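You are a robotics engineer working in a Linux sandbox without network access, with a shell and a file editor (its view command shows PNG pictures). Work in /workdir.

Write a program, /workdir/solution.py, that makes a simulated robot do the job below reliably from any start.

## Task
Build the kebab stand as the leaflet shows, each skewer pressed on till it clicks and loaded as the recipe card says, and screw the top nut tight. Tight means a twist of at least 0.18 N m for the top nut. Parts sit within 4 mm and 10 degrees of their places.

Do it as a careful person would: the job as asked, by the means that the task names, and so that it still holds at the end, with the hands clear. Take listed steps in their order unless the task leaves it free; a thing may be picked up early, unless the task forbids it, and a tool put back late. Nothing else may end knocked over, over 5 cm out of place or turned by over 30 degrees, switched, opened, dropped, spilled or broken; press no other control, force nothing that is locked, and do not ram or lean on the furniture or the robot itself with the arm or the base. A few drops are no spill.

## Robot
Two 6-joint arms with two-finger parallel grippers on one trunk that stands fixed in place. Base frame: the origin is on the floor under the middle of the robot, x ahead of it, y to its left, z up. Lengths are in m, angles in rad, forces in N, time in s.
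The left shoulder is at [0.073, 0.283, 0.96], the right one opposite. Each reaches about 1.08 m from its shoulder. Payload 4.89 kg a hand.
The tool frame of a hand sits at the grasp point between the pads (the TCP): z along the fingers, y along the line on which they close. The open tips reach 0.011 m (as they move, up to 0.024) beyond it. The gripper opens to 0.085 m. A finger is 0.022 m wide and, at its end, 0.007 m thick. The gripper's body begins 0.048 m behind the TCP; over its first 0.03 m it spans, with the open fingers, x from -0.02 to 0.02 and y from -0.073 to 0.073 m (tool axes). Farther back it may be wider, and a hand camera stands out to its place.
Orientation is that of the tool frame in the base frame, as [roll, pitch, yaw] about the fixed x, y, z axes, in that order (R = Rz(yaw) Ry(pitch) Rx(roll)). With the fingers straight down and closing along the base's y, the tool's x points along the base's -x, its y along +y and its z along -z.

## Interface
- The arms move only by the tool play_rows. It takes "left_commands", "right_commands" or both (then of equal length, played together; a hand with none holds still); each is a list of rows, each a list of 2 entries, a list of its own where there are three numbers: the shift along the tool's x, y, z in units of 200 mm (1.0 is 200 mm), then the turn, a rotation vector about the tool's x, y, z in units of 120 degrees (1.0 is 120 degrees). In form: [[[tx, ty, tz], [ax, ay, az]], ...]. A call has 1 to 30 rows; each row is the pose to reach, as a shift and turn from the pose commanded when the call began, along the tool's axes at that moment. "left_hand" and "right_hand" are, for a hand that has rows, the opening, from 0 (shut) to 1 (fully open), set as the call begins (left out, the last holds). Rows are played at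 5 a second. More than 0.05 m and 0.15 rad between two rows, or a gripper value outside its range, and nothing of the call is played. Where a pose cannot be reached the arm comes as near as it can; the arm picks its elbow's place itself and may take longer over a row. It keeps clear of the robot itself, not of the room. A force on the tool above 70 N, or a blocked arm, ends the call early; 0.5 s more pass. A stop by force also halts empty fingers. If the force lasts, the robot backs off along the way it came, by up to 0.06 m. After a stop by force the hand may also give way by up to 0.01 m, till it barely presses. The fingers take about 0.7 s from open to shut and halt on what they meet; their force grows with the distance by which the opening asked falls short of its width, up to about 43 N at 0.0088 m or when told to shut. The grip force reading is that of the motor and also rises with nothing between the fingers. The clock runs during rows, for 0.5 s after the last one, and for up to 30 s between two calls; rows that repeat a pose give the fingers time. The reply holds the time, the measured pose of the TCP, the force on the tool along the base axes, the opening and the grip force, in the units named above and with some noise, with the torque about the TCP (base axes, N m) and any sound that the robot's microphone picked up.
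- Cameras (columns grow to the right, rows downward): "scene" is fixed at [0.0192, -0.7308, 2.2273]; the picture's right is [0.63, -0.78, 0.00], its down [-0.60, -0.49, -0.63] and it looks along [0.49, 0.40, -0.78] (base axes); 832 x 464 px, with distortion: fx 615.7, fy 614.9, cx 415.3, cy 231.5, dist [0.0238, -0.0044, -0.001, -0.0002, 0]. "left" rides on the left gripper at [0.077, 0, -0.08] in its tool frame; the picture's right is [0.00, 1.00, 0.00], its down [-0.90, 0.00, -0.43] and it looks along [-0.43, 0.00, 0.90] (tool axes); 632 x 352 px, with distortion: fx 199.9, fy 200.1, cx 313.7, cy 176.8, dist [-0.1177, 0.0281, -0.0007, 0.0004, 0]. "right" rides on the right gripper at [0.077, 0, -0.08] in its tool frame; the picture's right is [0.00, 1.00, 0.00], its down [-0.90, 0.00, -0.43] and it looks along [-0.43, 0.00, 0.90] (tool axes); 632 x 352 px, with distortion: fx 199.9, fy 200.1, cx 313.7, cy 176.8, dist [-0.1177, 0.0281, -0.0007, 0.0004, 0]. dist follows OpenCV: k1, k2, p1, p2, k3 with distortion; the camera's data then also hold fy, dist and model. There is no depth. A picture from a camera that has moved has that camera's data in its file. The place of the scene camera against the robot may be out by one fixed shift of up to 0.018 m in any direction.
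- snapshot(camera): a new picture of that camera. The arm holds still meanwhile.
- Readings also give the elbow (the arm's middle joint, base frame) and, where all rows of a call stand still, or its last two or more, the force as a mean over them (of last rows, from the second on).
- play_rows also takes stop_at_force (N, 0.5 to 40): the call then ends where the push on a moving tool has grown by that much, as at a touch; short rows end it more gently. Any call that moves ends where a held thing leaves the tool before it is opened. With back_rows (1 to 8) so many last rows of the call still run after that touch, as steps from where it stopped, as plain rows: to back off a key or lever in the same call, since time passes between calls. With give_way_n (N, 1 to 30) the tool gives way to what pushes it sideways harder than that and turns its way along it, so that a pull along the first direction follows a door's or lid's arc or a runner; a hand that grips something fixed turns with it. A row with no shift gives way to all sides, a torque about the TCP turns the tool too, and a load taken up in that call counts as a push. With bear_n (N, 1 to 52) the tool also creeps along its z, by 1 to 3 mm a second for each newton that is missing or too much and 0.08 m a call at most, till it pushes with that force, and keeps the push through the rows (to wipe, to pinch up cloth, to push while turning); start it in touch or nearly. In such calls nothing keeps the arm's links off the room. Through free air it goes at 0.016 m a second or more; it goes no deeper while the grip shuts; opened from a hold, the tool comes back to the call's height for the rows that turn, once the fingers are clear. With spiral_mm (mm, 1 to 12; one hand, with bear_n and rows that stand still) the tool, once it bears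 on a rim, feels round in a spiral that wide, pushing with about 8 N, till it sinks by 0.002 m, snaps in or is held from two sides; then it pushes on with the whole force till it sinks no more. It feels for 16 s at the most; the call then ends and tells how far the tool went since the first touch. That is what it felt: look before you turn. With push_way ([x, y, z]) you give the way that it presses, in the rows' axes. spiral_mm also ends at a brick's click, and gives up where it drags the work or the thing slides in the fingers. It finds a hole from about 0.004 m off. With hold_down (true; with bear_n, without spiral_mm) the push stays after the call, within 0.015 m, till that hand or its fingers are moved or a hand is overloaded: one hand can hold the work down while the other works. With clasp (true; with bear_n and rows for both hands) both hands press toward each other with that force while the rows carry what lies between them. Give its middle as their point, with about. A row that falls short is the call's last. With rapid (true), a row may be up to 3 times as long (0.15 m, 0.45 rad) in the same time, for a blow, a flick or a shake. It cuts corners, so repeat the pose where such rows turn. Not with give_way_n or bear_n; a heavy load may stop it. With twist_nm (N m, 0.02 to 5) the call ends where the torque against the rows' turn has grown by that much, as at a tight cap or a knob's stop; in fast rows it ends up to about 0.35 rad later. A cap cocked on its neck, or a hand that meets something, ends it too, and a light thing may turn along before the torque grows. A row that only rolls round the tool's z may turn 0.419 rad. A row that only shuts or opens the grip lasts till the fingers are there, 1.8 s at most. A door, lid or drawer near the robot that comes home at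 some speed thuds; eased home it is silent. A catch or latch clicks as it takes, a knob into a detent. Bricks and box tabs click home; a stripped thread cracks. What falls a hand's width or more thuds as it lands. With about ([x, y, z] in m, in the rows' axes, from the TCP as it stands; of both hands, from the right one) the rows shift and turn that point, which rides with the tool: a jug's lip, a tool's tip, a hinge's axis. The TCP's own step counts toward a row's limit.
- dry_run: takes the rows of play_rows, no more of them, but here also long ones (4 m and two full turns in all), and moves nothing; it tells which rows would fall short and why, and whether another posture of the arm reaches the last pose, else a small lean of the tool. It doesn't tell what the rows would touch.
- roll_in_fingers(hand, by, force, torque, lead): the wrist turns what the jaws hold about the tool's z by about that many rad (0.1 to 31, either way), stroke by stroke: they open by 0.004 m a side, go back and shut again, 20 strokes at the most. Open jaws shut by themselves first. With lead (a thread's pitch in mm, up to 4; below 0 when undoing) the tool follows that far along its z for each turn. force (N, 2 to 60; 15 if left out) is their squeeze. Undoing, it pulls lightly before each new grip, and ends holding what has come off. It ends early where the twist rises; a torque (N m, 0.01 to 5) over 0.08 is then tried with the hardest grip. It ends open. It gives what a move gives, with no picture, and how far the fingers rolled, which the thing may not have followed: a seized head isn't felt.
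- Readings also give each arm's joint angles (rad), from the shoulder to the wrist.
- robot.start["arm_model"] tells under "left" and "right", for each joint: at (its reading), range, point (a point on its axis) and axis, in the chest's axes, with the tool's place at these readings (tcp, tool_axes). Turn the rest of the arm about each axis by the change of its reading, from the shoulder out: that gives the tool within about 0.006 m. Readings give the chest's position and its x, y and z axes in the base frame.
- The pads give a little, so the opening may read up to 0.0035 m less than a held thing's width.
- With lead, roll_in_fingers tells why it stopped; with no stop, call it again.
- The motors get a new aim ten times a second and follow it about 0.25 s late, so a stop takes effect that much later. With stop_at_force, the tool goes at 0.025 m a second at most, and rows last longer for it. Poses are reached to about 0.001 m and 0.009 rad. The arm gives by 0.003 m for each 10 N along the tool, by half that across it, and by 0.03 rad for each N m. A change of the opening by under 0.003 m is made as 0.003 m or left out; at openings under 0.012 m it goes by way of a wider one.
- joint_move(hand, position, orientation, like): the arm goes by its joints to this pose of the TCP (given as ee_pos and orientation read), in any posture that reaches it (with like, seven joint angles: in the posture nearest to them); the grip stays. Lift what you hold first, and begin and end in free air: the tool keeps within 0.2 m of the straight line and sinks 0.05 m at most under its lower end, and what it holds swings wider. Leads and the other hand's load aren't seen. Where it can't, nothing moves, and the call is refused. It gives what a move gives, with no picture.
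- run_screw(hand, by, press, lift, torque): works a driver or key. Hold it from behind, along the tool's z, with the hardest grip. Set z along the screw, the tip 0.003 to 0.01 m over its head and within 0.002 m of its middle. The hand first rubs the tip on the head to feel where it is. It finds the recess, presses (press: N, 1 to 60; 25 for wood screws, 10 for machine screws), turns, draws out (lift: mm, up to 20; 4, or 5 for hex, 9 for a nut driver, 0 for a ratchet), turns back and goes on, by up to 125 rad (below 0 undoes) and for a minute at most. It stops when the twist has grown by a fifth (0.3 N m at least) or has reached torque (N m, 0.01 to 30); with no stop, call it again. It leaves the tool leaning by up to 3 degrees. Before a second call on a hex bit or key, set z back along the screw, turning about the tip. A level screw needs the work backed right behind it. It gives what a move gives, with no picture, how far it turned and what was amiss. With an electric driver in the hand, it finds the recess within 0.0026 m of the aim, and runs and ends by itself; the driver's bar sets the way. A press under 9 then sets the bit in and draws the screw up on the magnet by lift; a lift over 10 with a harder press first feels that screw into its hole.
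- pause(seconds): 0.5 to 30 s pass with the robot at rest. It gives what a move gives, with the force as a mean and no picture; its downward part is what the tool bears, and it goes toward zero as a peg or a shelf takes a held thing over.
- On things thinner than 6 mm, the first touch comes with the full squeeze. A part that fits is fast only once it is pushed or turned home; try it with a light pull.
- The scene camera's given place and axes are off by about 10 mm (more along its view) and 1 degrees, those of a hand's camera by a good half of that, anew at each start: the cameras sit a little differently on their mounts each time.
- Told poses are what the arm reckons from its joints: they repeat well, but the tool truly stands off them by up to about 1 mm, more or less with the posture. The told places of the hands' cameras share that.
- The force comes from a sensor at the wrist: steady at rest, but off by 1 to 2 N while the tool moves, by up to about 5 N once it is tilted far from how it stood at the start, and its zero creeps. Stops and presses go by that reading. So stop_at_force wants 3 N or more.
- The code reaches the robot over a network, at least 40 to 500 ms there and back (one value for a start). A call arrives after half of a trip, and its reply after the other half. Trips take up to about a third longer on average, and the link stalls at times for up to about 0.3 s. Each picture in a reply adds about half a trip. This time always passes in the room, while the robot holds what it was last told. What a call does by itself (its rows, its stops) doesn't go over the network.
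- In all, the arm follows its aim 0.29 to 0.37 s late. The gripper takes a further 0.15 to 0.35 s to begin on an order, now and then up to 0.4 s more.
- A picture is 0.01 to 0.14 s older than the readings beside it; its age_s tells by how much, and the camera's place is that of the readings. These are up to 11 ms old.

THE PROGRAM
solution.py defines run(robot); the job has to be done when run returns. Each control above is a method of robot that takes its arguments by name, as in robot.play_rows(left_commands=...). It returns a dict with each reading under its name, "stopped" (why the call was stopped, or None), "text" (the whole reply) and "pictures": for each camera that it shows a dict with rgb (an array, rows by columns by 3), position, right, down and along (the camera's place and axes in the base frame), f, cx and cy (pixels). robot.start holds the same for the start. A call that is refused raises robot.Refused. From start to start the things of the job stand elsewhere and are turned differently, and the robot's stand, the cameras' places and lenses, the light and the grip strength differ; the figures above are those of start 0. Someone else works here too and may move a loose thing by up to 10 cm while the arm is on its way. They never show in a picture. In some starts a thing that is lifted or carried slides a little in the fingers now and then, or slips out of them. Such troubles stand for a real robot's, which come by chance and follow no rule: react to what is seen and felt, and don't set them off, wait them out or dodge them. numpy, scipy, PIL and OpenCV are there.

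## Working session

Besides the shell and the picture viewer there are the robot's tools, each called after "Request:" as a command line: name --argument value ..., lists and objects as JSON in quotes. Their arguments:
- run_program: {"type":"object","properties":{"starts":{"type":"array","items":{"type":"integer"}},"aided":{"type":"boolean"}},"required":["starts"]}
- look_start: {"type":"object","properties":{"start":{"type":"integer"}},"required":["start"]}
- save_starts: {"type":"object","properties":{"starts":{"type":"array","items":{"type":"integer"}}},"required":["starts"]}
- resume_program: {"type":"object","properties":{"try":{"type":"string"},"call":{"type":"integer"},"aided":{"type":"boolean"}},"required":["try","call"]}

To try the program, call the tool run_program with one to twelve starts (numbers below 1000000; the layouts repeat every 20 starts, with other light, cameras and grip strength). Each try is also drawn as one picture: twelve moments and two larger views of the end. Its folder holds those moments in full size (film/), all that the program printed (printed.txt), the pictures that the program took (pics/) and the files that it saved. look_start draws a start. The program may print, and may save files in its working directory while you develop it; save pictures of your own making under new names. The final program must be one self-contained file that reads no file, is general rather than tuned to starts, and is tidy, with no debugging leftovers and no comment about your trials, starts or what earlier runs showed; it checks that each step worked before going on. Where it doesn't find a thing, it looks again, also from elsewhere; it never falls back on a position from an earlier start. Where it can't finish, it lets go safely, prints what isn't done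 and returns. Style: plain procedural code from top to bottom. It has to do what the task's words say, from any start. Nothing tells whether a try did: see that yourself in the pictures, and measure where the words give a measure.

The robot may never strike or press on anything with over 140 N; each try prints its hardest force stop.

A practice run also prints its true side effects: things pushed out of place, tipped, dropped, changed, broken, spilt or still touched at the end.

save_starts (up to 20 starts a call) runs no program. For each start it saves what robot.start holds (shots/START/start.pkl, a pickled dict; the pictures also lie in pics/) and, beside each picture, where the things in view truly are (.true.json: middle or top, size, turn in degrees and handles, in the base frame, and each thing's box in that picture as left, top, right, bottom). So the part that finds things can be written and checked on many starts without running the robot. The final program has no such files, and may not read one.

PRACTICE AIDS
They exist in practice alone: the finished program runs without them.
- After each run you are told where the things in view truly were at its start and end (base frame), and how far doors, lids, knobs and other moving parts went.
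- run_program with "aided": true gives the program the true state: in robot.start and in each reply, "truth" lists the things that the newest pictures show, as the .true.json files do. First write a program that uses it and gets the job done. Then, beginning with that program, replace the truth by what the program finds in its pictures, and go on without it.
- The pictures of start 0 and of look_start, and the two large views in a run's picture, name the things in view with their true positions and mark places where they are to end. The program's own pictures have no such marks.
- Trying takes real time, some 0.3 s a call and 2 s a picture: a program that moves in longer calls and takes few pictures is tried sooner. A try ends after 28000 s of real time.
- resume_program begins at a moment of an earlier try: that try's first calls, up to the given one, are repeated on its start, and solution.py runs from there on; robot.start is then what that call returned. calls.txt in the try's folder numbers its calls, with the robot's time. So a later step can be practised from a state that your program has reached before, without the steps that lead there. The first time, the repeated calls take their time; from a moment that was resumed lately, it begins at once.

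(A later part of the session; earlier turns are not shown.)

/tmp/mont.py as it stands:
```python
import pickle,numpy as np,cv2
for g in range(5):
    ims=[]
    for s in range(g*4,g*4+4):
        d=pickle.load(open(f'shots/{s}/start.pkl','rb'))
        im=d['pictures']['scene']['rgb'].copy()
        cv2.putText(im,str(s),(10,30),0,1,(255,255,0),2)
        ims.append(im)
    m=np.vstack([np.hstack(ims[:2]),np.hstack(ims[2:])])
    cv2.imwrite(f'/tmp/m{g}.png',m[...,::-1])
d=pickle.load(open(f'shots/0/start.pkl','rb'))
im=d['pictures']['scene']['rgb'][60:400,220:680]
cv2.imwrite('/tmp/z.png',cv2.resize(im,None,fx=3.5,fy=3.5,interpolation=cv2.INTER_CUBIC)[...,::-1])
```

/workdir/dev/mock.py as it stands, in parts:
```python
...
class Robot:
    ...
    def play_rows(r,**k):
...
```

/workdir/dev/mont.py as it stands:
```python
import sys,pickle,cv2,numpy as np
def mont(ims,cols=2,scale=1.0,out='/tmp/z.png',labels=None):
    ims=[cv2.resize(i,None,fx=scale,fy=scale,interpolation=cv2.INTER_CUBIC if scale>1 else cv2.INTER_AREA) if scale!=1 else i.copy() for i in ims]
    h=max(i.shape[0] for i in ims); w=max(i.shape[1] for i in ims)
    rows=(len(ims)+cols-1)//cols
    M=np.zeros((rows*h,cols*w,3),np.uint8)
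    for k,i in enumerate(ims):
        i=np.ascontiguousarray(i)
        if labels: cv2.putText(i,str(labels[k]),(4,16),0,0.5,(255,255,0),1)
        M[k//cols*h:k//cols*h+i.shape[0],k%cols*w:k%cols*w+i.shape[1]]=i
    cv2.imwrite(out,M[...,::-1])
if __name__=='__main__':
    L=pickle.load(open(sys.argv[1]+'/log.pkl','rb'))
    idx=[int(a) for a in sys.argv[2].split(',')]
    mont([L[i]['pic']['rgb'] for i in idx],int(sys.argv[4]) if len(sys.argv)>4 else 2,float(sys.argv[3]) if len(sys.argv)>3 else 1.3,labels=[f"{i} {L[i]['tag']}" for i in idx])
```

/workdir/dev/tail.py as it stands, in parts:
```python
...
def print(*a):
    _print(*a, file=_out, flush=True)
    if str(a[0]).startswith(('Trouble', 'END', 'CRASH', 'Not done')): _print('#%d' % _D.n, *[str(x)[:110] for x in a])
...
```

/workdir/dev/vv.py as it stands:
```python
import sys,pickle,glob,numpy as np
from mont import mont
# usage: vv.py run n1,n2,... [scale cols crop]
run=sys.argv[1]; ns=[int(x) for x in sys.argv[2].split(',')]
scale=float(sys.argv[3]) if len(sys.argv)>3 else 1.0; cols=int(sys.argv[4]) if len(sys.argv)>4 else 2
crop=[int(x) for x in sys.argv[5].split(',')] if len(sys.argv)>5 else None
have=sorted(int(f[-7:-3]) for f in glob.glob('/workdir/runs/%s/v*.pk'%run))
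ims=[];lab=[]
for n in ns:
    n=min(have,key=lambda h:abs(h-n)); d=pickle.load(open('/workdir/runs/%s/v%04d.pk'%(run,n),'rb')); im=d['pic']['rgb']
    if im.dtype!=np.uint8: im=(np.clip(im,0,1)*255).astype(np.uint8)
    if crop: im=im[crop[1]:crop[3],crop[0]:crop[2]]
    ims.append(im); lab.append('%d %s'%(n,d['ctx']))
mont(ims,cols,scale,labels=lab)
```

View /tmp/z.png

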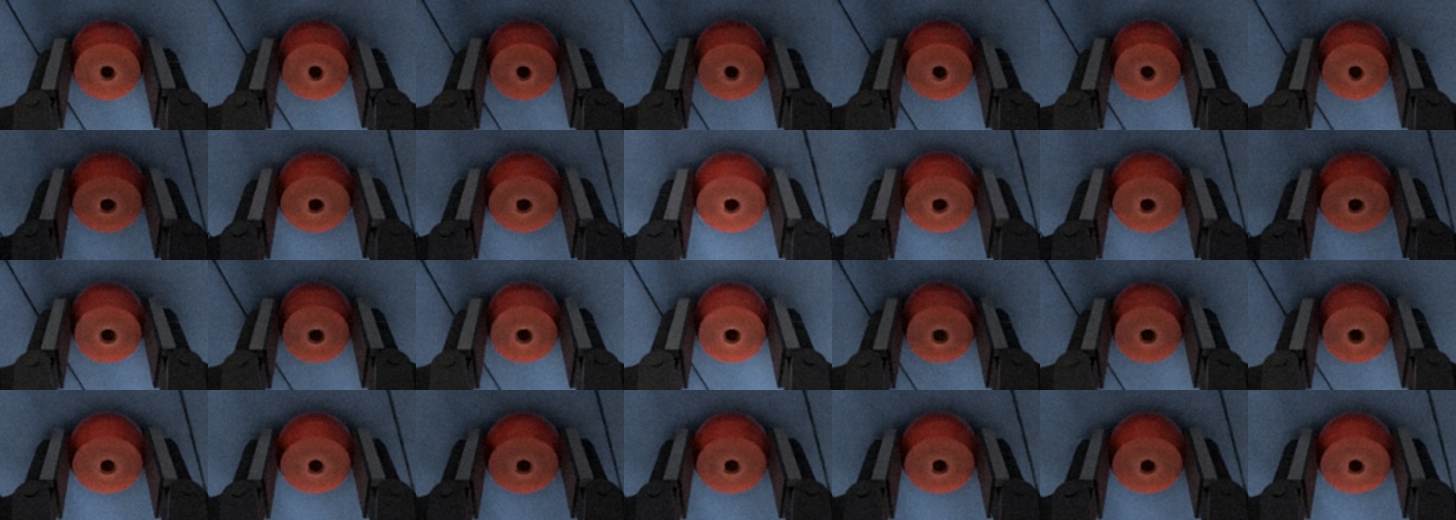

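```bash
cd /workdir && for s in 10 0; do echo == $s; grep -E "hand=" runs/014_start$s/log.txt | awk '$3=="l"' | sed -E 's/\[[^]]*\] F \[[^]]*\] Tz [-0-9.]+//; s/hand=//; s/ l / /; s/ +/ /g' | cut -c1-42 | awk '{printf "%s | ", $0} NR%4==0{print ""}'; echo; done | head -48; sed -n '/^#269 /,/^#291 /p' runs/014_start10/log.txt | cut -c1-160
```

```text
== 10
 #26 t60 1.0 w 0.0852 0.0  |  #137 t303 0.729 w 0.0624 0.1  |  #141 t311 0.529 w 0.0476 9.9  |  #153 t332 0.729 w 0.062 0.0  | 
 #157 t343 0.694 w 0.0592 0.1  |  #161 t350 0.494 w 0.044 3.9  |  #173 t372 0.694 w 0.0592 0.0  |  #178 t385 0.647 w 0.0552 0.0  | 
 #183 t394 0.447 w 0.0392 13.1  |  #186 t397 0.631 w 0.0544 0.0  |  #188 t401 1.0 w 0.0852 0.1  |  #231 t523 0.647 w 0.0552 0.0  | 
 #235 t530 0.447 w 0.04 4.8  |  #245 t550 0.647 w 0.0556 0.0  |  #251 t564 0.694 w 0.0596 0.1  |  #255 t571 0.494 w 0.0436 5.2  | 
 #267 t593 0.694 w 0.0588 0.1  |  #272 t606 0.647 w 0.0548 0.1  |  #277 t614 0.447 w 0.0396 5.0  |  #289 t636 0.647 w 0.0552 0.0  | 
 #294 t653 0.635 w 0.0552 0.1  |  #298 t661 0.435 w 0.0436 1.5 STOP the hel |  #299 t662 0.678 w 0.0576 0.1  |  #301 t666 1.0 w 0.0852 0.1  | 
 #342 t785 0.635 w 0.0544 0.0  |  #346 t792 0.435 w 0.032 16.0  |  #347 t794 0.541 w 0.046 0.0  |  #349 t798 1.0 w 0.0848 0.1  | 
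 #392 t921 0.635 w 0.054 0.0  |  #396 t929 0.435 w 0.0368 0.1  |  #397 t930 0.598 w 0.0508 0.0  |  #399 t934 1.0 w 0.0848 0.0  | 
 #442 t1057 0.635 w 0.054 0.1  |  #446 t1065 0.435 w 0.0368 0.0  |  #447 t1066 0.598 w 0.0508 0.1  |  #449 t1070 1.0 w 0.0848 0.0  | 
 #490 t1188 0.635 w 0.054 0.1  |  #494 t1196 0.435 w 0.0368 0.1  |  #495 t1197 0.598 w 0.0508 0.1  | 
== 0
 #26 t58 1.0 w 0.0853 0.1  |  #134 t310 1.0 w 0.0853 0.1  |  #239 t543 1.0 w 0.0853 0.1  |  #255 t594 0.729 w 0.0626 0.3  | 
 #259 t602 0.529 w 0.0476 7.0  |  #270 t625 0.729 w 0.0619 0.0  |  #316 t733 0.694 w 0.0588 0.0  |  #320 t741 0.494 w 0.0435 4.5  | 
 #332 t765 0.694 w 0.0592 0.0  |  #336 t776 0.647 w 0.0547 0.0  |  #340 t784 0.447 w 0.0394 5.5  |  #345 t792 0.613 w 0.052 0.0  | 
 #347 t796 1.0 w 0.0853 0.1  |  #410 t959 0.635 w 0.0541 0.0  |  #415 t968 0.435 w 0.0377 2.4  |  #424 t985 0.635 w 0.0544 0.1  | 
 #451 t1050 0.647 w 0.0544 0.1  |  #455 t1058 0.447 w 0.0394 11.1  |  #464 t1074 0.647 w 0.0551 0.1  |  #492 t1144 0.635 w 0.0551 0.1  | 
 #497 t1153 0.435 w 0.0384 3.2  |  #502 t1161 0.601 w 0.0513 0.0  |  #504 t1165 1.0 w 0.0853 0.1  |  #589 t1376 0.635 w 0.0541 0.0  | 
 #593 t1384 0.435 w 0.0381 3.6  |  #598 t1392 0.601 w 0.0513 0.0  |  #600 t1396 1.0 w 0.0853 0.1  |  #662 t1549 0.729 w 0.0619 0.1  | 
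 #666 t1556 0.529 w 0.0473 7.2  |  #674 t1568 0.729 w 0.0615 0.1  |  #792 t1823 1.0 w 0.0853 0.0  |  #809 t1874 1.0 w 0.0853 0.0  | 
 #811 t1878 1.0 w 0.0853 0.1  |  #878 t2046 1.0 w 0.0853 0.1  |  #893 t2092 1.0 w 0.0853 0.0  |  #895 t2095 1.0 w 0.0853 0.1  | 

#269 real 569 FIT_ON ('courgette', 1)
#269 real 570 TAKE courgette [0.969 0.274 0.74 ] left tilt 5 yaw 10 -> 10 stand rel 0.810 cost 1.4
  #272 t606 l hand=0.647 [0.9681 0.2734 0.824 ] F [-0.4, 0.3, 0.1] Tz -0.02 w 0.0548 0.1  
  #273 measure courgette q0.87 moved [0.8 0.3 0. ] 0.0 err [1.2 0.2 0.5] tilt 0
  #275 t612 l stop=4 [0.9695 0.274  0.7695] F [-0.4, 0.0, 0.8] Tz -0.01 w 0.0548 0.1  
  #277 t614 l hand=0.447 [0.9679 0.2739 0.7686] F [-0.3, 0.3, 0.8] Tz -0.01 w 0.0396 5.0  
  #278 measure courgette q0.77 moved [-0.3  0.3  0. ] 0.0 err [ 0.9  0.5 -0.5] tilt 0
  #280 held courgette in take: err [ 0.2  0.3 -0. ] tilt 0
  #283 held courgette in thread: err [0.4 0.4 0.4] tilt 0
  #283 measure stand q1.00 moved [0.4 0.1 0. ] 0.0 err [ 0.3 -0.  -0. ] yaw -0.2 tilt 0
  #287 t632 l stop=4 [ 0.8387 -0.0203  0.8965] F [-0.3, 0.3, 0.3] Tz 0.0 w 0.0396 3.9  
  #288 t635 l stop=4 [ 0.8392 -0.0207  0.8386] F [-0.1, 0.3, 0.5] Tz -0.02 w 0.0396 4.8  
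  #289 t636 l hand=0.647 [ 0.8392 -0.0207  0.8387] F [-0.2, 0.1, 0.4] Tz -0.01 w 0.0552 0.0  
  #291 measure stand q1.00 moved [ 0.2 -0.1  0. ] 0.1 err [ 0.5 -0.1 -0. ] yaw -0.1 tilt 0
#291 real 615 FIT_ON ('tomato', 2)
```

```bash
cd /workdir && cat > solution.py <<'EOF'
import numpy as np
def run(robot):
    still=[[[0,0,0],[0,0,0]]]
    r=robot.start
    def s(r): return '%.1f/%.1f%s'%(r['left_gripper_width']*1000,r['left_gripper_force'],'!' if r['stopped'] else '')
    def order(w):
        nonlocal r
        t0=r['clock']; r=robot.play_rows(left_commands=still,left_hand=w/0.085); a='%.1fs %s'%(r['clock']-t0,s(r))
        r=robot.play_rows(left_commands=still); b=s(r); r=robot.play_rows(left_commands=still)
        print('ask',w,a,b,s(r),'Fz',r['left_wrist_force'][2])
    for w in (0.0462,0.0431,0.040,0.0369,0.054,0.037,0.054,0.037,0.0339,0.054,0.037): order(w)
EOF
```

```text
(no output)
```

Request:
resume_program --try "014_start10" --call 297

```text
start 10: the program ran to its end; ended at 704 s after 33 calls; force stops 0; side effects: kebab tomato1 is still touched; picture: runs/019_start10/film.png
truly, at the start (base frame, m): kebab stand middle [0.79, -0.05, 0.826], turned -90.0 degrees; corn wheel middle [0.669, 0.131, 0.761], turned 28.0 degrees; onion round middle [0.929, 0.049, 0.748], turned 144.0 degrees; courgette round middle [0.969, 0.274, 0.749], turned -19.0 degrees; tomato chunk middle [0.883, 0.496, 0.751], turned 77.0 degrees; courgette round middle [0.868, 0.345, 0.757], turned -114.0 degrees; tomato chunk middle [0.82, 0.183, 0.759], turned 13.0 degrees; corn wheel middle [0.634, 0.029, 0.753], turned 21.0 degrees; onion round middle [0.742, 0.28, 0.756], turned 89.0 degrees; onion round middle [0.693, 0.398, 0.753], turned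 10.0 degrees; courgette round middle [0.801, 0.111, 0.755], turned 19.0 degrees; tomato chunk middle [0.804, 0.433, 0.751], turned -27.0 degrees; corn wheel middle [0.664, 0.253, 0.761], turned -164.0 degrees; three-armed holder middle [0.852, -0.359, 0.749], turned -25.0 degrees; butter cup middle [0.779, -0.531, 0.751], turned -178.0 degrees; upright skewer middle [0.692, -0.215, 0.811], turned -85.0 degrees
truly, at the end (base frame, m): kebab stand middle [0.789, -0.05, 0.826], turned -89.0 degrees; corn wheel middle [0.669, 0.131, 0.761], turned 28.0 degrees; onion round middle [0.762, 0.024, 0.803], turned 145.0 degrees; courgette round middle [0.84, -0.019, 0.795], turned -19.0 degrees; tomato chunk middle [0.883, 0.496, 0.751], turned 78.0 degrees; courgette round middle [0.764, -0.066, 0.778], turned -116.0 degrees; tomato chunk middle [0.82, 0.183, 0.759], turned 13.0 degrees; corn wheel middle [0.634, 0.029, 0.753], turned 21.0 degrees; onion round middle [0.84, -0.019, 0.777], turned 94.0 degrees; courgette round middle [0.801, 0.111, 0.755], turned 19.0 degrees; tomato chunk middle [0.804, 0.433, 0.751], turned -27.0 degrees; corn wheel middle [0.763, 0.024, 0.781], turned -162.0 degrees; three-armed holder middle [0.852, -0.359, 0.749], turned -25.0 degrees; butter cup middle [0.779, -0.531, 0.751], turned -178.0 degrees; upright skewer middle [0.763, -0.066, 0.816], turned -84.0 degrees; upright skewer middle [0.841, -0.02, 0.816], turned -105.0 degrees
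ask 0.0462 1.6s 46.4/0.0 46.4/0.2 46.4/0.0 Fz 0.9
ask 0.0431 1.8s 43.2/0.1 43.2/0.1 43.2/0.0 Fz 1.0
ask 0.04 1.7s 40.4/0.0 40.4/0.1 40.4/0.2 Fz 1.0
ask 0.0369 1.8s 37.6/4.2 37.6/3.9 37.6/4.6 Fz 1.5
ask 0.054 1.5s 54.4/0.1 54.4/0.0 54.4/0.0 Fz 1.0
ask 0.037 1.8s 37.6/4.5 37.6/4.4 37.6/4.3 Fz 1.4
ask 0.054 2.0s 54.4/0.0 54.4/0.1 54.4/0.1 Fz 1.0
ask 0.037 1.8s 37.6/4.3 37.6/4.6 37.6/4.7 Fz 1.4
ask 0.0339 1.5s 36.0/8.6 36.0/8.6 36.0/9.0 Fz 4.1
ask 0.054 1.6s 53.6/0.1 53.6/0.1 53.6/0.0 Fz 0.8
ask 0.037 2.0s 37.6/2.9 37.6/2.1 37.6/2.2 Fz 1.2
```

```bash
cd /workdir && grep -E "TAKE |Trouble|^ +sta\[|measure stand|FIT_ON" runs/014_start0/log.txt | sed -E 's/ real [0-9]+//; s/(sta\[[^]]*\]).*/\1/; s/ +/ /g; s/ tilt 0$//' | cut -c1-125 | head -120
```

```text
 sta[0.848 0.003]
#45 TAKE courgette [ 1.039 -0.06 0.74 ] right tilt -39 yaw -150 -> -140 [0.7 0. ] rel 0.740 cost 2.5
#64 FIT_ON ('skewer', 0)
#64 TAKE skewer [ 0.724 -0.329 0.745] right tilt 0 yaw 100 -> 100 stand rel 0.750 cost 0.1
 #80 measure stand q0.98 moved [-0.3 -0. 0. ] -4.0 err [0.3 0.2 0. ] yaw -3.8
 #105 measure stand q1.00 moved [-6.2 1.3 0. ] 4.5 err [ 0.1 -0.5 0. ] yaw -3.4
#105 FIT_ON ('skewer', 1)
#105 TAKE skewer [ 0.724 -0.279 0.745] right tilt 10 yaw 40 -> 30 stand rel 0.750 cost 0.9
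Trouble: the skewer is no longer where it was.
 sta[ 0.733 -0.308]
#150 FIT_ON ('skewer', 1)
#150 TAKE skewer [ 0.666 -0.458 0.745] right tilt 0 yaw 80 -> 80 stand rel 0.750 cost 0.1
 #165 measure stand q0.93 moved [0.1 0.2 0. ] 0.2 err [ 0.8 -0.5 0. ] yaw -0.2
 #178 measure stand q0.95 moved [-2.3 -0.3 0. ] 0.9 err [ 0.7 -0.3 0. ] yaw -0.3
#178 FIT_ON ('skewer', 2)
#178 TAKE skewer [ 0.69 -0.414 0.745] right tilt 0 yaw 130 -> 130 stand rel 0.750 cost 0.2
 #191 measure stand q0.91 moved [ 0.1 -0. 0. ] 0.1 err [ 0.8 -0.3 0. ] yaw -0.2
 #207 measure stand q0.82 moved [ 0.4 -0.4 0. ] 0.1 err [ 1.2 -0.7 0. ] yaw -0.1
#207 FIT_ON ('corn', 0)
#207 TAKE corn [0.804 0.181 0.748] right tilt -15 yaw 180 -> 160 stand rel 0.810 cost 1.3
Trouble: the corn is no longer where it was.
 sta[ 0.731 -0.309]
#253 FIT_ON ('corn', 0)
#253 TAKE corn [0.695 0.452 0.74 ] left tilt -20 yaw -150 -> -190 stand rel 0.810 cost 1.3
 #265 measure stand q0.90 moved [ 0.1 -0.4 0. ] -0.1 err [ 0.9 -0.9 0. ] yaw -0.5
 #272 measure stand q0.77 moved [-0.1 0.1 0. ] 0.1 err [ 0.8 -0.8 0. ] yaw -0.4
#272 FIT_ON ('onion', 1)
#272 TAKE onion [0.676 0.079 0.74 ] right tilt 0 yaw 80 -> 80 stand rel 0.820 cost 1.0
 #287 measure stand q0.93 moved [0.5 0.2 0. ] 0.1 err [ 1.3 -0.6 0. ] yaw -0.3
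 #293 measure stand q0.92 moved [-0.3 0.3 0. ] -0.1 err [ 1.1 -0.4 0. ] yaw -0.4
#293 FIT_ON ('courgette', 2)
#293 TAKE courgette [ 0.7 -0. 0.74] right tilt 0 yaw 130 -> 130 stand rel 0.820 cost 1.4
 #305 measure stand q0.93 moved [ 0.1 -0.2 0. ] 0.3 err [ 1.2 -0.6 0. ] yaw -0.1
 #312 measure stand q0.83 moved [ 0. -0.1 0. ] 0.0 err [ 1.2 -0.7 0. ] yaw -0.1
#312 FIT_ON ('onion', 0)
#312 TAKE onion [0.848 0.339 0.748] left tilt -15 yaw 120 -> 120 stand rel 0.810 cost 1.6
 #326 measure stand q0.95 moved [-0.5 -0.4 0. ] -0.2 err [ 0.7 -1.2 -0. ] yaw -0.3
 #334 measure stand q0.94 moved [0. 0.1 0. ] -0.1 err [ 0.8 -1. -0. ] yaw -0.3
#334 FIT_ON ('courgette', 1)
#334 TAKE courgette [0.985 0.366 0.748] left tilt -20 yaw 120 -> 120 stand rel 0.810 cost 1.8
Trouble: the courgette slipped out of the left hand.
 sta[ 0.731 -0.309]
#386 FIT_ON ('courgette', 1)
#386 TAKE courgette [ 0.844 -0.003 0.74 ] right tilt 0 yaw 80 -> 80 stand rel 0.820 cost 1.2
 #398 measure stand q0.94 moved [0.2 0.1 0. ] 0.2 err [ 1.2 -0.5 0. ] yaw -0.4
 #406 measure stand q0.94 moved [-0.1 0.2 0. ] 0.0 err [ 1.1 -0.3 0. ] yaw -0.3
#406 FIT_ON ('tomato', 2)
#406 TAKE tomato [0.801 0.45 0.74 ] left tilt 0 yaw 0 -> 0 [0.7 0.06] rel 0.740 cost -0.2
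#425 TAKE tomato [0.7 0.06 0.74] right tilt 0 yaw 130 -> 130 stand rel 0.820 cost 1.6
 #439 measure stand q0.94 moved [ 0.2 -0.3 0. ] 0.4 err [ 1.3 -0.6 0. ] yaw 0.1
 #447 measure stand q0.89 moved [-0.2 0. 0. ] -0.1 err [ 1.1 -0.5 -0. ] yaw -0.0
#447 FIT_ON ('courgette', 0)
#447 TAKE courgette [0.729 0.338 0.746] left tilt 0 yaw 0 -> 0 [0.7 0.06] rel 0.740 cost -0.1
#465 TAKE courgette [0.697 0.06 0.74 ] right tilt 0 yaw 160 -> 160 stand rel 0.814 cost 1.1
 #479 measure stand q0.91 moved [-0.3 0.2 0. ] -0.9 err [ 0.8 -0.3 -0. ] yaw -0.9
 #487 measure stand q0.89 moved [ 0.1 -0.2 0. ] -0.0 err [ 0.9 -0.5 -0. ] yaw -1.0
#487 FIT_ON ('tomato', 1)
#487 TAKE tomato [1.013 0.242 0.748] left tilt -20 yaw 130 -> 120 stand rel 0.810 cost 2.1
Trouble: the tomato slipped out of the left hand.
 sta[ 0.731 -0.309]
#543 FIT_ON ('tomato', 1)
#543 TAKE tomato [ 0.881 -0.006 0.74 ] right tilt -5 yaw 140 -> 110 stand rel 0.810 cost 1.4
 #555 measure stand q0.91 moved [0.2 0. 0. ] 0.2 err [ 1.3 -0.5 0. ] yaw -0.3
 #563 measure stand q0.90 moved [-0.2 0.1 0. ] -0.0 err [ 1.1 -0.5 0. ] yaw -0.3
#563 FIT_ON ('corn', 2)
#563 TAKE corn [0.836 0.268 0.748] right tilt -32 yaw -130 -> -110 stand rel 0.812 cost 2.0
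 #577 measure stand q1.00 moved [-0.4 0.1 0. ] -0.1 err [ 0.6 -0.4 0. ] yaw -0.4
 #585 measure stand q0.92 moved [ 0.1 -0.2 0. ] 0.0 err [ 0.7 -0.6 0. ] yaw -0.4
#585 FIT_ON ('tomato', 0)
#585 TAKE tomato [0.993 0.124 0.748] left tilt -20 yaw -170 -> -190 stand rel 0.842 cost 1.6
Trouble: the tomato slipped out of the left hand.
 sta[ 0.731 -0.309]
#638 FIT_ON ('tomato', 0)
#638 TAKE tomato [ 0.772 -0.156 0.74 ] right tilt 0 yaw 150 -> 150 stand rel 0.842 cost 0.7
 #650 measure stand q0.90 moved [0.2 0.1 0. ] -0.0 err [ 1. -0.5 0. ] yaw -0.6
 #658 measure stand q0.88 moved [-0.2 0.2 0. ] -0.2 err [ 0.8 -0.3 0. ] yaw -0.8
#658 FIT_ON ('corn', 1)
#658 TAKE corn [0.728 0.234 0.748] left tilt 0 yaw 0 -> 0 [0.72 0.06] rel 0.740 cost -0.0
#675 TAKE corn [0.716 0.06 0.74 ] right tilt 0 yaw 80 -> 80 stand rel 0.829 cost 0.7
 #688 measure stand q0.93 moved [ 0.4 -0.1 0. ] 0.5 err [ 1.3 -0.4 -0. ] yaw -0.4
 #694 measure stand q0.93 moved [-0.2 -0.2 0. ] -0.0 err [ 1. -0.6 -0. ] yaw -0.4
#694 FIT_ON ('onion', 2)
#694 TAKE onion [0.904 0.183 0.748] right tilt -32 yaw -140 -> -110 stand rel 0.838 cost 1.9
 #709 measure stand q1.00 moved [-0.3 0.2 0. ] -0.1 err [ 0.7 -0.4 -0. ] yaw -0.5
 #716 measure stand q0.90 moved [-0.1 0.1 0. ] 0.1 err [ 0.6 -0.3 -0. ] yaw -0.5
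#716 FIT_ON ('holder',)
#716 TAKE holder [ 0.928 -0.285 0.74 ] right tilt 0 yaw 140 -> 124 stand rel 0.860 cost 1.5
 #730 measure stand q0.92 moved [ 0.4 -0.2 0. ] 0.4 err [ 1. -0.4 -0. ] yaw -0.1
 #737 measure stand q0.92 moved [ 0. -0.3 0. ] -0.3 err [ 1. -0.7 -0. ] yaw -0.4
#737 FIT_ON ('cup',)
#737 TAKE cup [ 0.944 -0.453 0.74 ] right tilt 0 yaw 120 -> 120 stand rel 0.878 cost 0.1
 #750 measure stand q0.91 moved [0.3 0. 0. ] 0.0 err [ 1.3 -0.6 -0. ] yaw -0.3
 #766 measure stand q0.92 moved [ 0.1 -0.1 0. ] 0.0 err [ 1.3 -0.7 -0. ] yaw -0.3
#766 FIT_ON ('nut',)
Trouble: no hand can bring the nut to its place.
 sta[ 0.731 -0.309]
#808 FIT_ON ('nut',)
Trouble: no hand can bring the nut to its place.
 sta[ 0.731 -0.309]
#851 FIT_ON ('nut',)
Trouble: no hand can bring the nut to its place.
 sta[ 0.731 -0.309]
#892 FIT_ON ('nut',)
Trouble: no hand can bring the nut to its place.
 sta[ 0.731 -0.309]
#935 FIT_ON ('nut',)
Trouble: no hand can bring the nut to its place.
```

View /workdir/runs/014_start0/film.png

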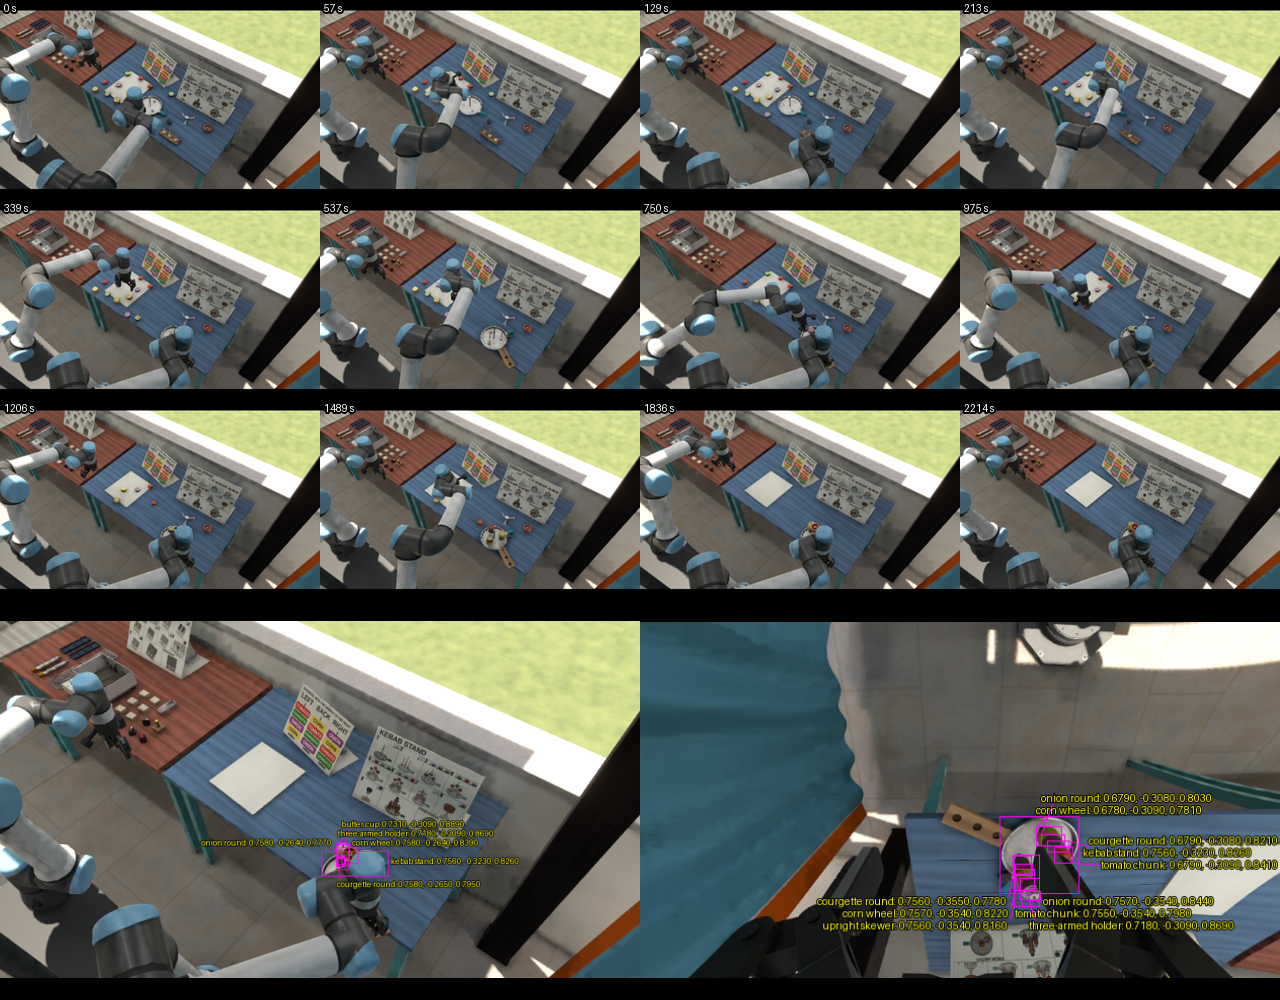

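```bash
cd /workdir && sed -n '/^#64 .*FIT_ON/,/^#108 .*BACK/p' runs/014_start0/log.txt | cut -c1-170; sed -n '104,109p' runs/014_start0/calls.txt; cd dev; python3 vv.py 014_start0 80,99,105,108 1.1 2
```

```text
#64 real 153 FIT_ON ('skewer', 0)
#64 real 153 TAKE skewer [ 0.724 -0.329  0.745] right tilt 0 yaw 100 -> 100 stand rel 0.750 cost 0.1
  #68 t184 r hand=0.224 [ 0.7246 -0.3289  0.9127] F [0.1, 0.4, -0.1] Tz 0.01 w 0.019 0.1  
  #69 measure skewer q0.97 moved [0.1 0.6 0. ] 0.0 err [   1.3 -100.6   -0. ] tilt 0
  #71 t190 r stop=4 [ 0.724  -0.3282  0.8572] F [-0.2, 0.1, 0.0] Tz 0.03 w 0.019 0.1  
  #72 t192 r hand=0.0 [ 0.724  -0.3282  0.8572] F [-0.2, 0.0, 0.3] Tz 0.03 w 0.0048 40.4  
  #73 measure skewer q0.95 moved [0.1 0.2 0. ] 0.0 err [   1.3 -100.5   -0. ] tilt 0
  #75 held skewer in take: err [   0.9 -100.7   34.5] tilt 0
  #80 held skewer in thread: err [100.3 276.1  30.3] tilt 0
  #80 measure stand q0.98 moved [-0.3 -0.   0. ] -4.0 err [0.3 0.2 0. ] yaw -3.8 tilt 0
  #84 t212 r stop=4 [0.8253 0.05   0.8723] F [0.0, 0.5, 0.5] Tz 0.02 w 0.0048 40.5 STOP  the force on the tool changed by as m 
  #89 t220 r stop=4 [0.8265 0.0492 0.8722] F [-0.4, 0.3, 0.8] Tz 0.0 w 0.0048 39.9 STOP  the force on the tool changed by as m 
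  #92 t226 r stop=4 [0.8232 0.0494 0.8633] F [-0.6, 0.3, 0.5] Tz 0.0 w 0.0048 40.0 STOP  the force on the tool changed by as m 
  #93 t228 r hand=0.224 [0.8232 0.0494 0.8634] F [-0.2, 0.6, 0.6] Tz 0.0 w 0.0187 0.0  
  #95 t231 r hand=0.0 [0.824  0.05   0.9176] F [0.1, 0.2, 0.0] Tz -0.01 w 0.0 34.4  
  #99 t237 r stop=4 [0.8287 0.0505 0.9021] F [0.1, 0.2, 3.3] Tz 0.0 w 0.0 34.6  
  #100 t239 r bear=15 push= [0.8283 0.0503 0.9019] F [0.4, 0.3, 15.9] Tz 0.0 w 0.0 34.5  
  #101 t242 r bear=25 push= [0.8285 0.05   0.9017] F [-0.3, 0.0, 23.9] Tz 0.0 w 0.0 34.6  
  #102 t244 r bear=35 push= [0.8291 0.0506 0.901 ] F [2.1, 1.7, 34.6] Tz 0.01 w 0.0 34.8  snap
  #104 t247 r hand=0.471 [0.8292 0.0509 0.9049] F [-0.4, -0.1, -0.1] Tz 0.0 w 0.0401 0.1  
  #105 measure stand q1.00 moved [-6.2  1.3  0. ] 4.5 err [ 0.1 -0.5  0. ] yaw -3.4 tilt 0
#105 real 230 FIT_ON ('skewer', 1)
#105 real 231 TAKE skewer [ 0.724 -0.279  0.745] right tilt 10 yaw 40 -> 30 stand rel 0.750 cost 0.9
  #107 t254 r hand=0.224 [ 0.7222 -0.2794  0.9115] F [0.2, 0.9, 0.0] Tz 0.0 w 0.0187 0.0  
  #108 measure skewer q0.22 moved [-3.6 -8.5  0. ] 0.0 err [ 31.1 125.2  -0. ] tilt 0
Trouble: the skewer is no longer where it was.
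#108 real 239 BACK_OFF 
104 247.1 s play_rows
105 247.4 s snapshot
106 252.1 s play_rows
107 253.7 s play_rows
108 253.9 s snapshot
109 255.9 s play_rows
```

View /tmp/z.png

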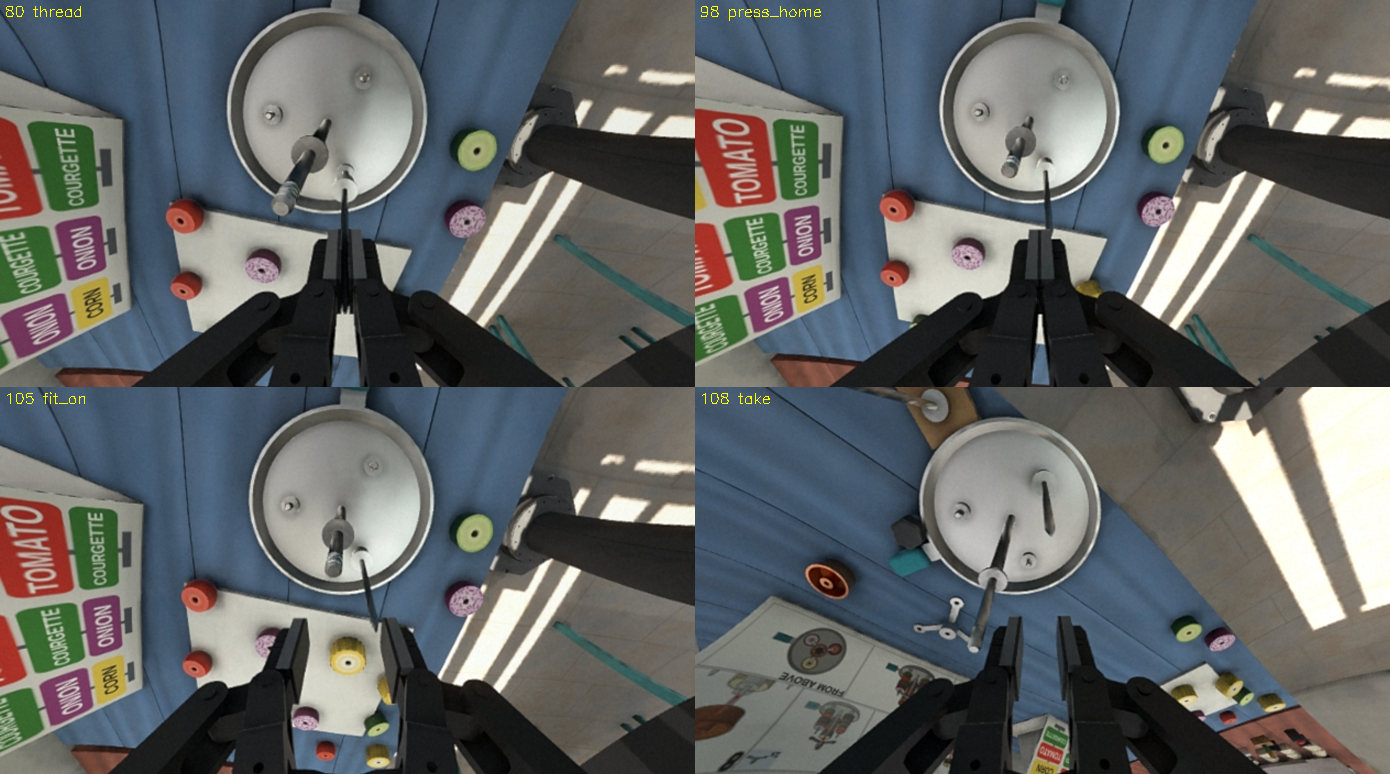

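```bash
cd /workdir && sed -n '/^#4[0-9] .*FIT_ON/,/^#13[0-9] .*SURVEY/p' runs/014_start15/log.txt | grep -v "held skewer\|measure skewer" | sed -E 's/STOP .*/STOP/; s/Tz [-0-9.]+ //' | cut -c1-130; echo; grep -h "in thread" runs/014_start{0,4,10}/log.txt | grep -v skewer | sed -E 's/.*held (...).* err/\1/; s/ +/ /g' | tr '\n' ';'; grep -h -A2 "snap" runs/014_start{4,10}/log.txt | grep -E "snap|0.471" | sed -E 's/Tz.*//' 
```

```text
#45 real 114 FIT_ON ('skewer', 0)
#45 real 114 TAKE skewer [ 0.705 -0.408  0.745] right tilt 15 yaw 40 -> 10 stand rel 0.750 cost 1.1
  #48 t140 r hand=0.224 [ 0.7046 -0.4075  0.9126] F [-1.6, 0.0, 0.7] w 0.0191 0.0  
  #51 t146 r stop=4 [ 0.7042 -0.4068  0.857 ] F [-1.3, -0.5, 0.9] w 0.0191 0.1  
  #53 t149 r hand=0.0 [ 0.7048 -0.4077  0.8574] F [-0.7, -0.4, 0.9] w 0.005 35.6  
  #61 measure stand q0.96 moved [-0.4 -0.1  0. ] -4.2 err [-0.9 -0.4  0. ] yaw -4.5 tilt 0
  #65 t172 r stop=4 [ 0.9694 -0.1557  0.8723] F [-1.4, -0.1, 1.0] w 0.005 35.9 STOP
  #68 t177 r stop=4 [ 0.9708 -0.1557  0.8724] F [-1.6, -0.3, 2.2] w 0.005 36.3 STOP
  #71 t182 r stop=4 [ 0.9683 -0.1558  0.8722] F [-1.3, -0.7, 1.4] w 0.005 36.1 STOP
  #75 t190 r stop=4 [ 0.9693 -0.1538  0.8637] F [-1.7, -0.1, 2.2] w 0.005 35.7 STOP
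  #76 t191 r hand=0.224 [ 0.9701 -0.1543  0.8638] F [-1.8, -0.2, 1.0] w 0.0188 0.0  
  #78 t195 r hand=0.0 [ 0.9698 -0.1545  0.9177] F [-1.4, -0.5, 0.1] w 0.0 31.3  
  #82 t202 r stop=4 [ 0.964  -0.161   0.9004] F [-1.7, -0.9, 4.0] w 0.0 31.2  
  #83 t204 r bear=15 push= [ 0.9648 -0.1605  0.9002] F [-2.3, -0.4, 15.6] w 0.0 31.7  
  #84 t206 r bear=25 push= [ 0.9642 -0.161   0.8991] F [-4.8, -0.2, 24.8] w 0.0 31.2  snap
  #86 t210 r hand=0.471 [ 0.9647 -0.1605  0.9083] F [-1.3, -0.7, 0.4] w 0.0399 0.0  
  #87 measure stand q0.96 moved [ 0.7 -0.2  0. ] -2.1 err [-0.3 -0.6  0. ] yaw -6.5 tilt 0
#87 real 188 FIT_ON ('skewer', 1)
#87 real 188 TAKE skewer [ 0.71  -0.358  0.745] right tilt 0 yaw -60 -> -60 stand rel 0.750 cost 0.1
  #91 t221 r hand=0.224 [ 0.7099 -0.3571  0.9119] F [-0.4, 0.0, 0.1] w 0.0188 0.0  
  #94 t227 r stop=4 [ 0.709  -0.3578  0.8571] F [-0.4, 0.1, 0.2] w 0.0188 0.0  
  #95 t228 r hand=0.0 [ 0.709  -0.3577  0.8571] F [-0.3, 0.1, -0.1] w 0.005 36.0  
  #101 measure stand q0.81 moved [0.3 0.1 0. ] -3.0 err [ 0.  -0.5  0. ] yaw -9.5 tilt 0
  #105 t244 r stop=4 [ 0.9034 -0.2208  0.8722] F [-0.5, -0.3, 0.4] w 0.005 36.0 STOP
  #110 t252 r stop=4 [ 0.9057 -0.22    0.8723] F [-0.6, -0.1, 0.3] w 0.005 36.0 STOP
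  #114 t258 r stop=4 [ 0.9018 -0.2198  0.8723] F [0.0, -0.5, 0.3] w 0.005 35.9 STOP
  #117 t263 r stop=4 [ 0.9038 -0.2189  0.8723] F [-0.4, -0.4, 0.0] w 0.005 35.7 STOP
  #120 t268 r stop=4 [ 0.9039 -0.2218  0.8723] F [-0.3, -0.4, 0.2] w 0.005 35.7 STOP
  #123 t273 r stop=4 [ 0.9052 -0.2187  0.8722] F [-0.1, -0.1, 0.5] w 0.005 36.5 STOP
  #126 t278 r stop=4 [ 0.9011 -0.2219  0.8722] F [0.0, -0.5, 0.7] w 0.005 35.8 STOP
  #129 t284 r stop=4 [ 0.902  -0.2186  0.8722] F [-0.4, -0.1, 0.1] w 0.005 36.0 STOP
  #132 t288 r stop=4 [ 0.9059 -0.222   0.8721] F [-0.7, -0.1, 0.2] w 0.005 36.3 STOP
Trouble: the skewer does not go on.
#133 real 266 BACK_OFF 
  #134 t292 r hand=0.224 [ 0.9059 -0.2218  0.876 ] F [-0.3, -0.3, -0.6] w 0.0188 0.1  
#135 real 270 SURVEY 

cor [-0.1 -1. 0.1] tilt 0;oni [0.6 0.3 0.1] tilt 1;cou [-0.3 -0.6 -0.1] tilt 0;oni [ 0.3 -0.6 0.7] tilt 1;cou [ 0.3 -0.4 0.3] tilt 1;tom [-0. 0. -0.3] tilt 0;cou [-0.6 0. -0.2] tilt 0;tom [-0.2 0.8 -0.1] tilt 0;cor [0.5 0.4 0. ] tilt 0;tom [-0.3 0.1 -0.2] tilt 0;cor [0.7 0.3 0.3] tilt 0;oni [ 0.7 -0.6 -0.9] tilt 0;hol [-0.3 0.9 0. ] yaw -0.2 tilt 0;cup [ 0. 0.6 -0.3] tilt 0;cor [0.4 0.1 0.6] tilt 0;oni [-1.2 0.1 -0.3] tilt 1;cou [ 0.5 -0.1 0.2] tilt 0;oni [-0.2 0.4 0.9] tilt 1;cou [-1.3 0.8 -0.5] tilt 1;tom [ 0.7 0.4 -0.2] tilt 1;cou [-0.3 0.2 -0.5] tilt 0;tom [-0.5 0.9 -0.2] tilt 1;cor [-0.9 1.2 -0.3] tilt 0;tom [-1.5 0. -0.3] tilt 0;cor [-0.9 -0.4 0. ] tilt 1;oni [-0.2 1. 0.3] tilt 0;hol [-1.3 0.2 0.5] yaw 0.5 tilt 0;cup [-0.6 0.8 -0. ] tilt 0; #680 held nut in thread: no truth;cor [-0.5 -0.7 -0.3] tilt 1;oni [-0.5 0.7 -0.8] tilt 0;cou [-0.6 -0.6 0.1] tilt 1;oni [ 0.3 -0.5 0.4] tilt 1;cou [0.4 0.4 0.4] tilt 0;  #73 t160 r bear=25 push= [ 0.6992 -0.0355  0.9062] F [-2.2, -0.9, 24.1] 
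  #75 t163 r hand=0.471 [ 0.6984 -0.0362  0.9189] F [0.7, -0.6, -0.3] 
  #105 t216 r bear=25 push= [0.7566 0.036  0.9061] F [-3.1, -4.1, 25.1] 
  #107 t219 r hand=0.471 [0.7564 0.0358 0.9173] F [-1.2, -1.1, -0.5] 
  #136 t266 r bear=35 push= [ 0.7896 -0.0488  0.9061] F [-5.0, -2.1, 34.1] 
  #138 t269 r hand=0.471 [ 0.7894 -0.0496  0.9119] F [-0.4, -0.4, -1.4] 
  #72 t181 r bear=15 push= [0.7698 0.0263 0.9001] F [-2.6, -1.5, 16.0] 
  #74 t184 r hand=0.471 [0.7696 0.0264 0.9173] F [0.1, -0.2, -0.3] 
  #101 t232 r bear=25 push= [ 0.8428 -0.0224  0.9058] F [-3.3, -1.5, 25.8] 
  #103 t236 r hand=0.471 [ 0.8424 -0.0226  0.9163] F [0.3, -0.4, 0.0] 
  #131 t284 r bear=25 push= [ 0.7655 -0.0681  0.9056] F [-3.5, -2.2, 24.9] 
  #133 t287 r hand=0.471 [ 0.7655 -0.0683  0.9177] F [0.0, -0.4, -0.6] 
```

```bash
cd /workdir && sed -n '/TAKE nut/,$p' runs/014_start4/log.txt | sed -E 's/STOP +the /STOP /' | grep -v "hand=0.553" | cut -c1-135 | awk 'NR<14 || NR>0' | tail -42
```

```text
#666 real 1382 TAKE nut [ 0.736 -0.443  0.74 ] right tilt 0 yaw 104 -> 120 stand rel 0.900 cost 0.5
  #670 measure nut q0.81 moved [-0.   0.6  0. ] 1.2 no truth
  #672 t1396 r stop=4 [ 0.7362 -0.4417  0.7752] F [0.0, -0.4, -1.1] Tz 0.02 w 0.0468 0.1  
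  #674 t1399 r hand=0.0 [ 0.7354 -0.4424  0.7754] F [-0.2, -0.3, -1.1] Tz 0.0 w 0.0335 36.9  
  #675 measure nut q0.72 moved [0.4 0.  0. ] 0.9 no truth
  #677 held nut in take: no truth
  #680 held nut in thread: no truth
  #680 measure stand q1.00 moved [ 0.  -0.1  0. ] 0.1 err [-0.8 -0.4  0. ] yaw -0.1 tilt 0
  #684 t1412 r stop=4 [ 0.7473 -0.0163  0.9413] F [-0.6, 0.1, -0.4] Tz -0.01 w 0.0335 36.5 STOP force on the tool changed by as m 
#684 real 1414 SCREW_TIGHT 
  #685 t1419 r twist=0.1 [ 0.7479 -0.0172  0.9408] F [-0.8, -0.5, -1.2] Tz 0.03 w 0.0335 36.9  
  #688 t1429 r hand=0.0 [ 0.7472 -0.0162  0.9408] F [-1.4, 0.3, -1.8] Tz -0.01 w 0.0335 36.8  
  #689 t1436 r twist=0.1 [ 0.7479 -0.0168  0.9403] F [-3.0, -3.3, -1.2] Tz 0.02 w 0.0335 37.0  
  #692 t1445 r hand=0.0 [ 0.7474 -0.0161  0.9406] F [0.0, 0.1, -0.9] Tz 0.0 w 0.0335 36.9  
  #693 t1452 r twist=0.1 [ 0.7474 -0.0162  0.94  ] F [-2.5, 3.3, -1.7] Tz 0.03 w 0.0335 37.2  
  #696 t1462 r hand=0.0 [ 0.7473 -0.016   0.9399] F [-0.9, -0.1, -1.0] Tz 0.0 w 0.0335 36.7  
  #697 t1470 r twist=0.1 [ 0.7481 -0.0157  0.9395] F [-3.3, 2.4, -1.6] Tz 0.03 w 0.0335 37.3  
  #700 t1479 r hand=0.0 [ 0.7477 -0.0157  0.9391] F [0.6, 1.5, -1.0] Tz 0.0 w 0.0335 36.9  
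  #701 t1486 r twist=0.1 [ 0.7476 -0.015   0.9385] F [-1.8, 2.0, -1.1] Tz 0.03 w 0.0335 36.7  
  #704 t1496 r hand=0.0 [ 0.7479 -0.016   0.9392] F [-0.3, 0.7, -1.1] Tz 0.0 w 0.0335 36.9  
  #705 t1503 r twist=0.1 [ 0.7476 -0.0149  0.9389] F [-5.7, 1.6, 2.0] Tz 0.02 w 0.0335 36.9  
  #708 t1512 r hand=0.0 [ 0.7488 -0.0179  0.9378] F [-1.0, 0.3, 0.3] Tz 0.0 w 0.0335 36.6  
  #709 t1518 r twist=0.1 [ 0.7475 -0.0143  0.9374] F [-2.1, 3.2, -1.1] Tz 0.02 w 0.0335 36.4  
  #712 t1528 r hand=0.0 [ 0.7485 -0.018   0.9382] F [1.8, 1.6, -0.5] Tz -0.02 w 0.0335 36.8  
  #713 t1536 r twist=0.1 [ 0.7466 -0.0143  0.938 ] F [-3.2, 3.0, 0.1] Tz 0.03 w 0.0335 37.0  
  #716 t1546 r hand=0.0 [ 0.7487 -0.0184  0.9361] F [-0.5, 1.2, -1.6] Tz 0.01 w 0.0335 36.6  
  #717 t1552 r twist=0.1 [ 0.7479 -0.0147  0.9358] F [-2.1, 3.0, -2.0] Tz 0.03 w 0.0335 37.0  
  #720 t1561 r hand=0.0 [ 0.7474 -0.0159  0.9367] F [0.8, 1.0, -0.6] Tz 0.02 w 0.0335 36.8  
  #721 t1567 r twist=0.1 [ 0.7472 -0.0162  0.9362] F [-5.2, -0.4, -1.9] Tz 0.03 w 0.0335 36.4  
  #724 t1577 r hand=0.0 [ 0.7471 -0.0164  0.9364] F [-1.3, -0.9, -2.2] Tz 0.03 w 0.0335 36.8  
  #725 t1583 r twist=0.1 [ 0.748  -0.0145  0.9359] F [-1.8, 3.5, -2.3] Tz 0.03 w 0.0335 36.7  
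  #728 t1592 r hand=0.0 [ 0.7485 -0.0178  0.9355] F [1.4, 1.7, -1.9] Tz -0.02 w 0.0335 36.5  
  #729 t1601 r twist=0.1 [ 0.748  -0.0157  0.935 ] F [0.3, 3.3, -2.2] Tz 0.08 w 0.0335 37.1  
  #732 t1610 r hand=0.0 [ 0.7476 -0.0157  0.9359] F [-0.2, -0.1, -1.8] Tz 0.01 w 0.0335 37.4  
  #733 t1612 r twist=0.1 [ 0.7478 -0.0156  0.9359] F [-0.6, 0.2, -1.3] Tz -0.11 w 0.0335 36.9 STOP torque grew by the amount asked;  
  #735 t1615 r hand=0.0 [ 0.7478 -0.0156  0.936 ] F [-0.9, 0.2, -1.0] Tz 0.0 w 0.0335 36.6  
  #736 t1617 r bear=12 push= [ 0.7478 -0.0156  0.936 ] F [-3.1, -0.9, 13.1] Tz 0.0 w 0.0335 36.7  
  #737 t1623 r twist=0.26 [ 0.7482 -0.0154  0.9358] F [-2.3, -0.4, -1.5] Tz -0.05 w 0.0335 36.6 STOP torque grew by the amount asked;  
  #740 measure stand q0.68 moved [-0.1 -0.1  0. ] -2.0 err [-1. -0.  0.] yaw 8.9 tilt 0
END real 2003
```

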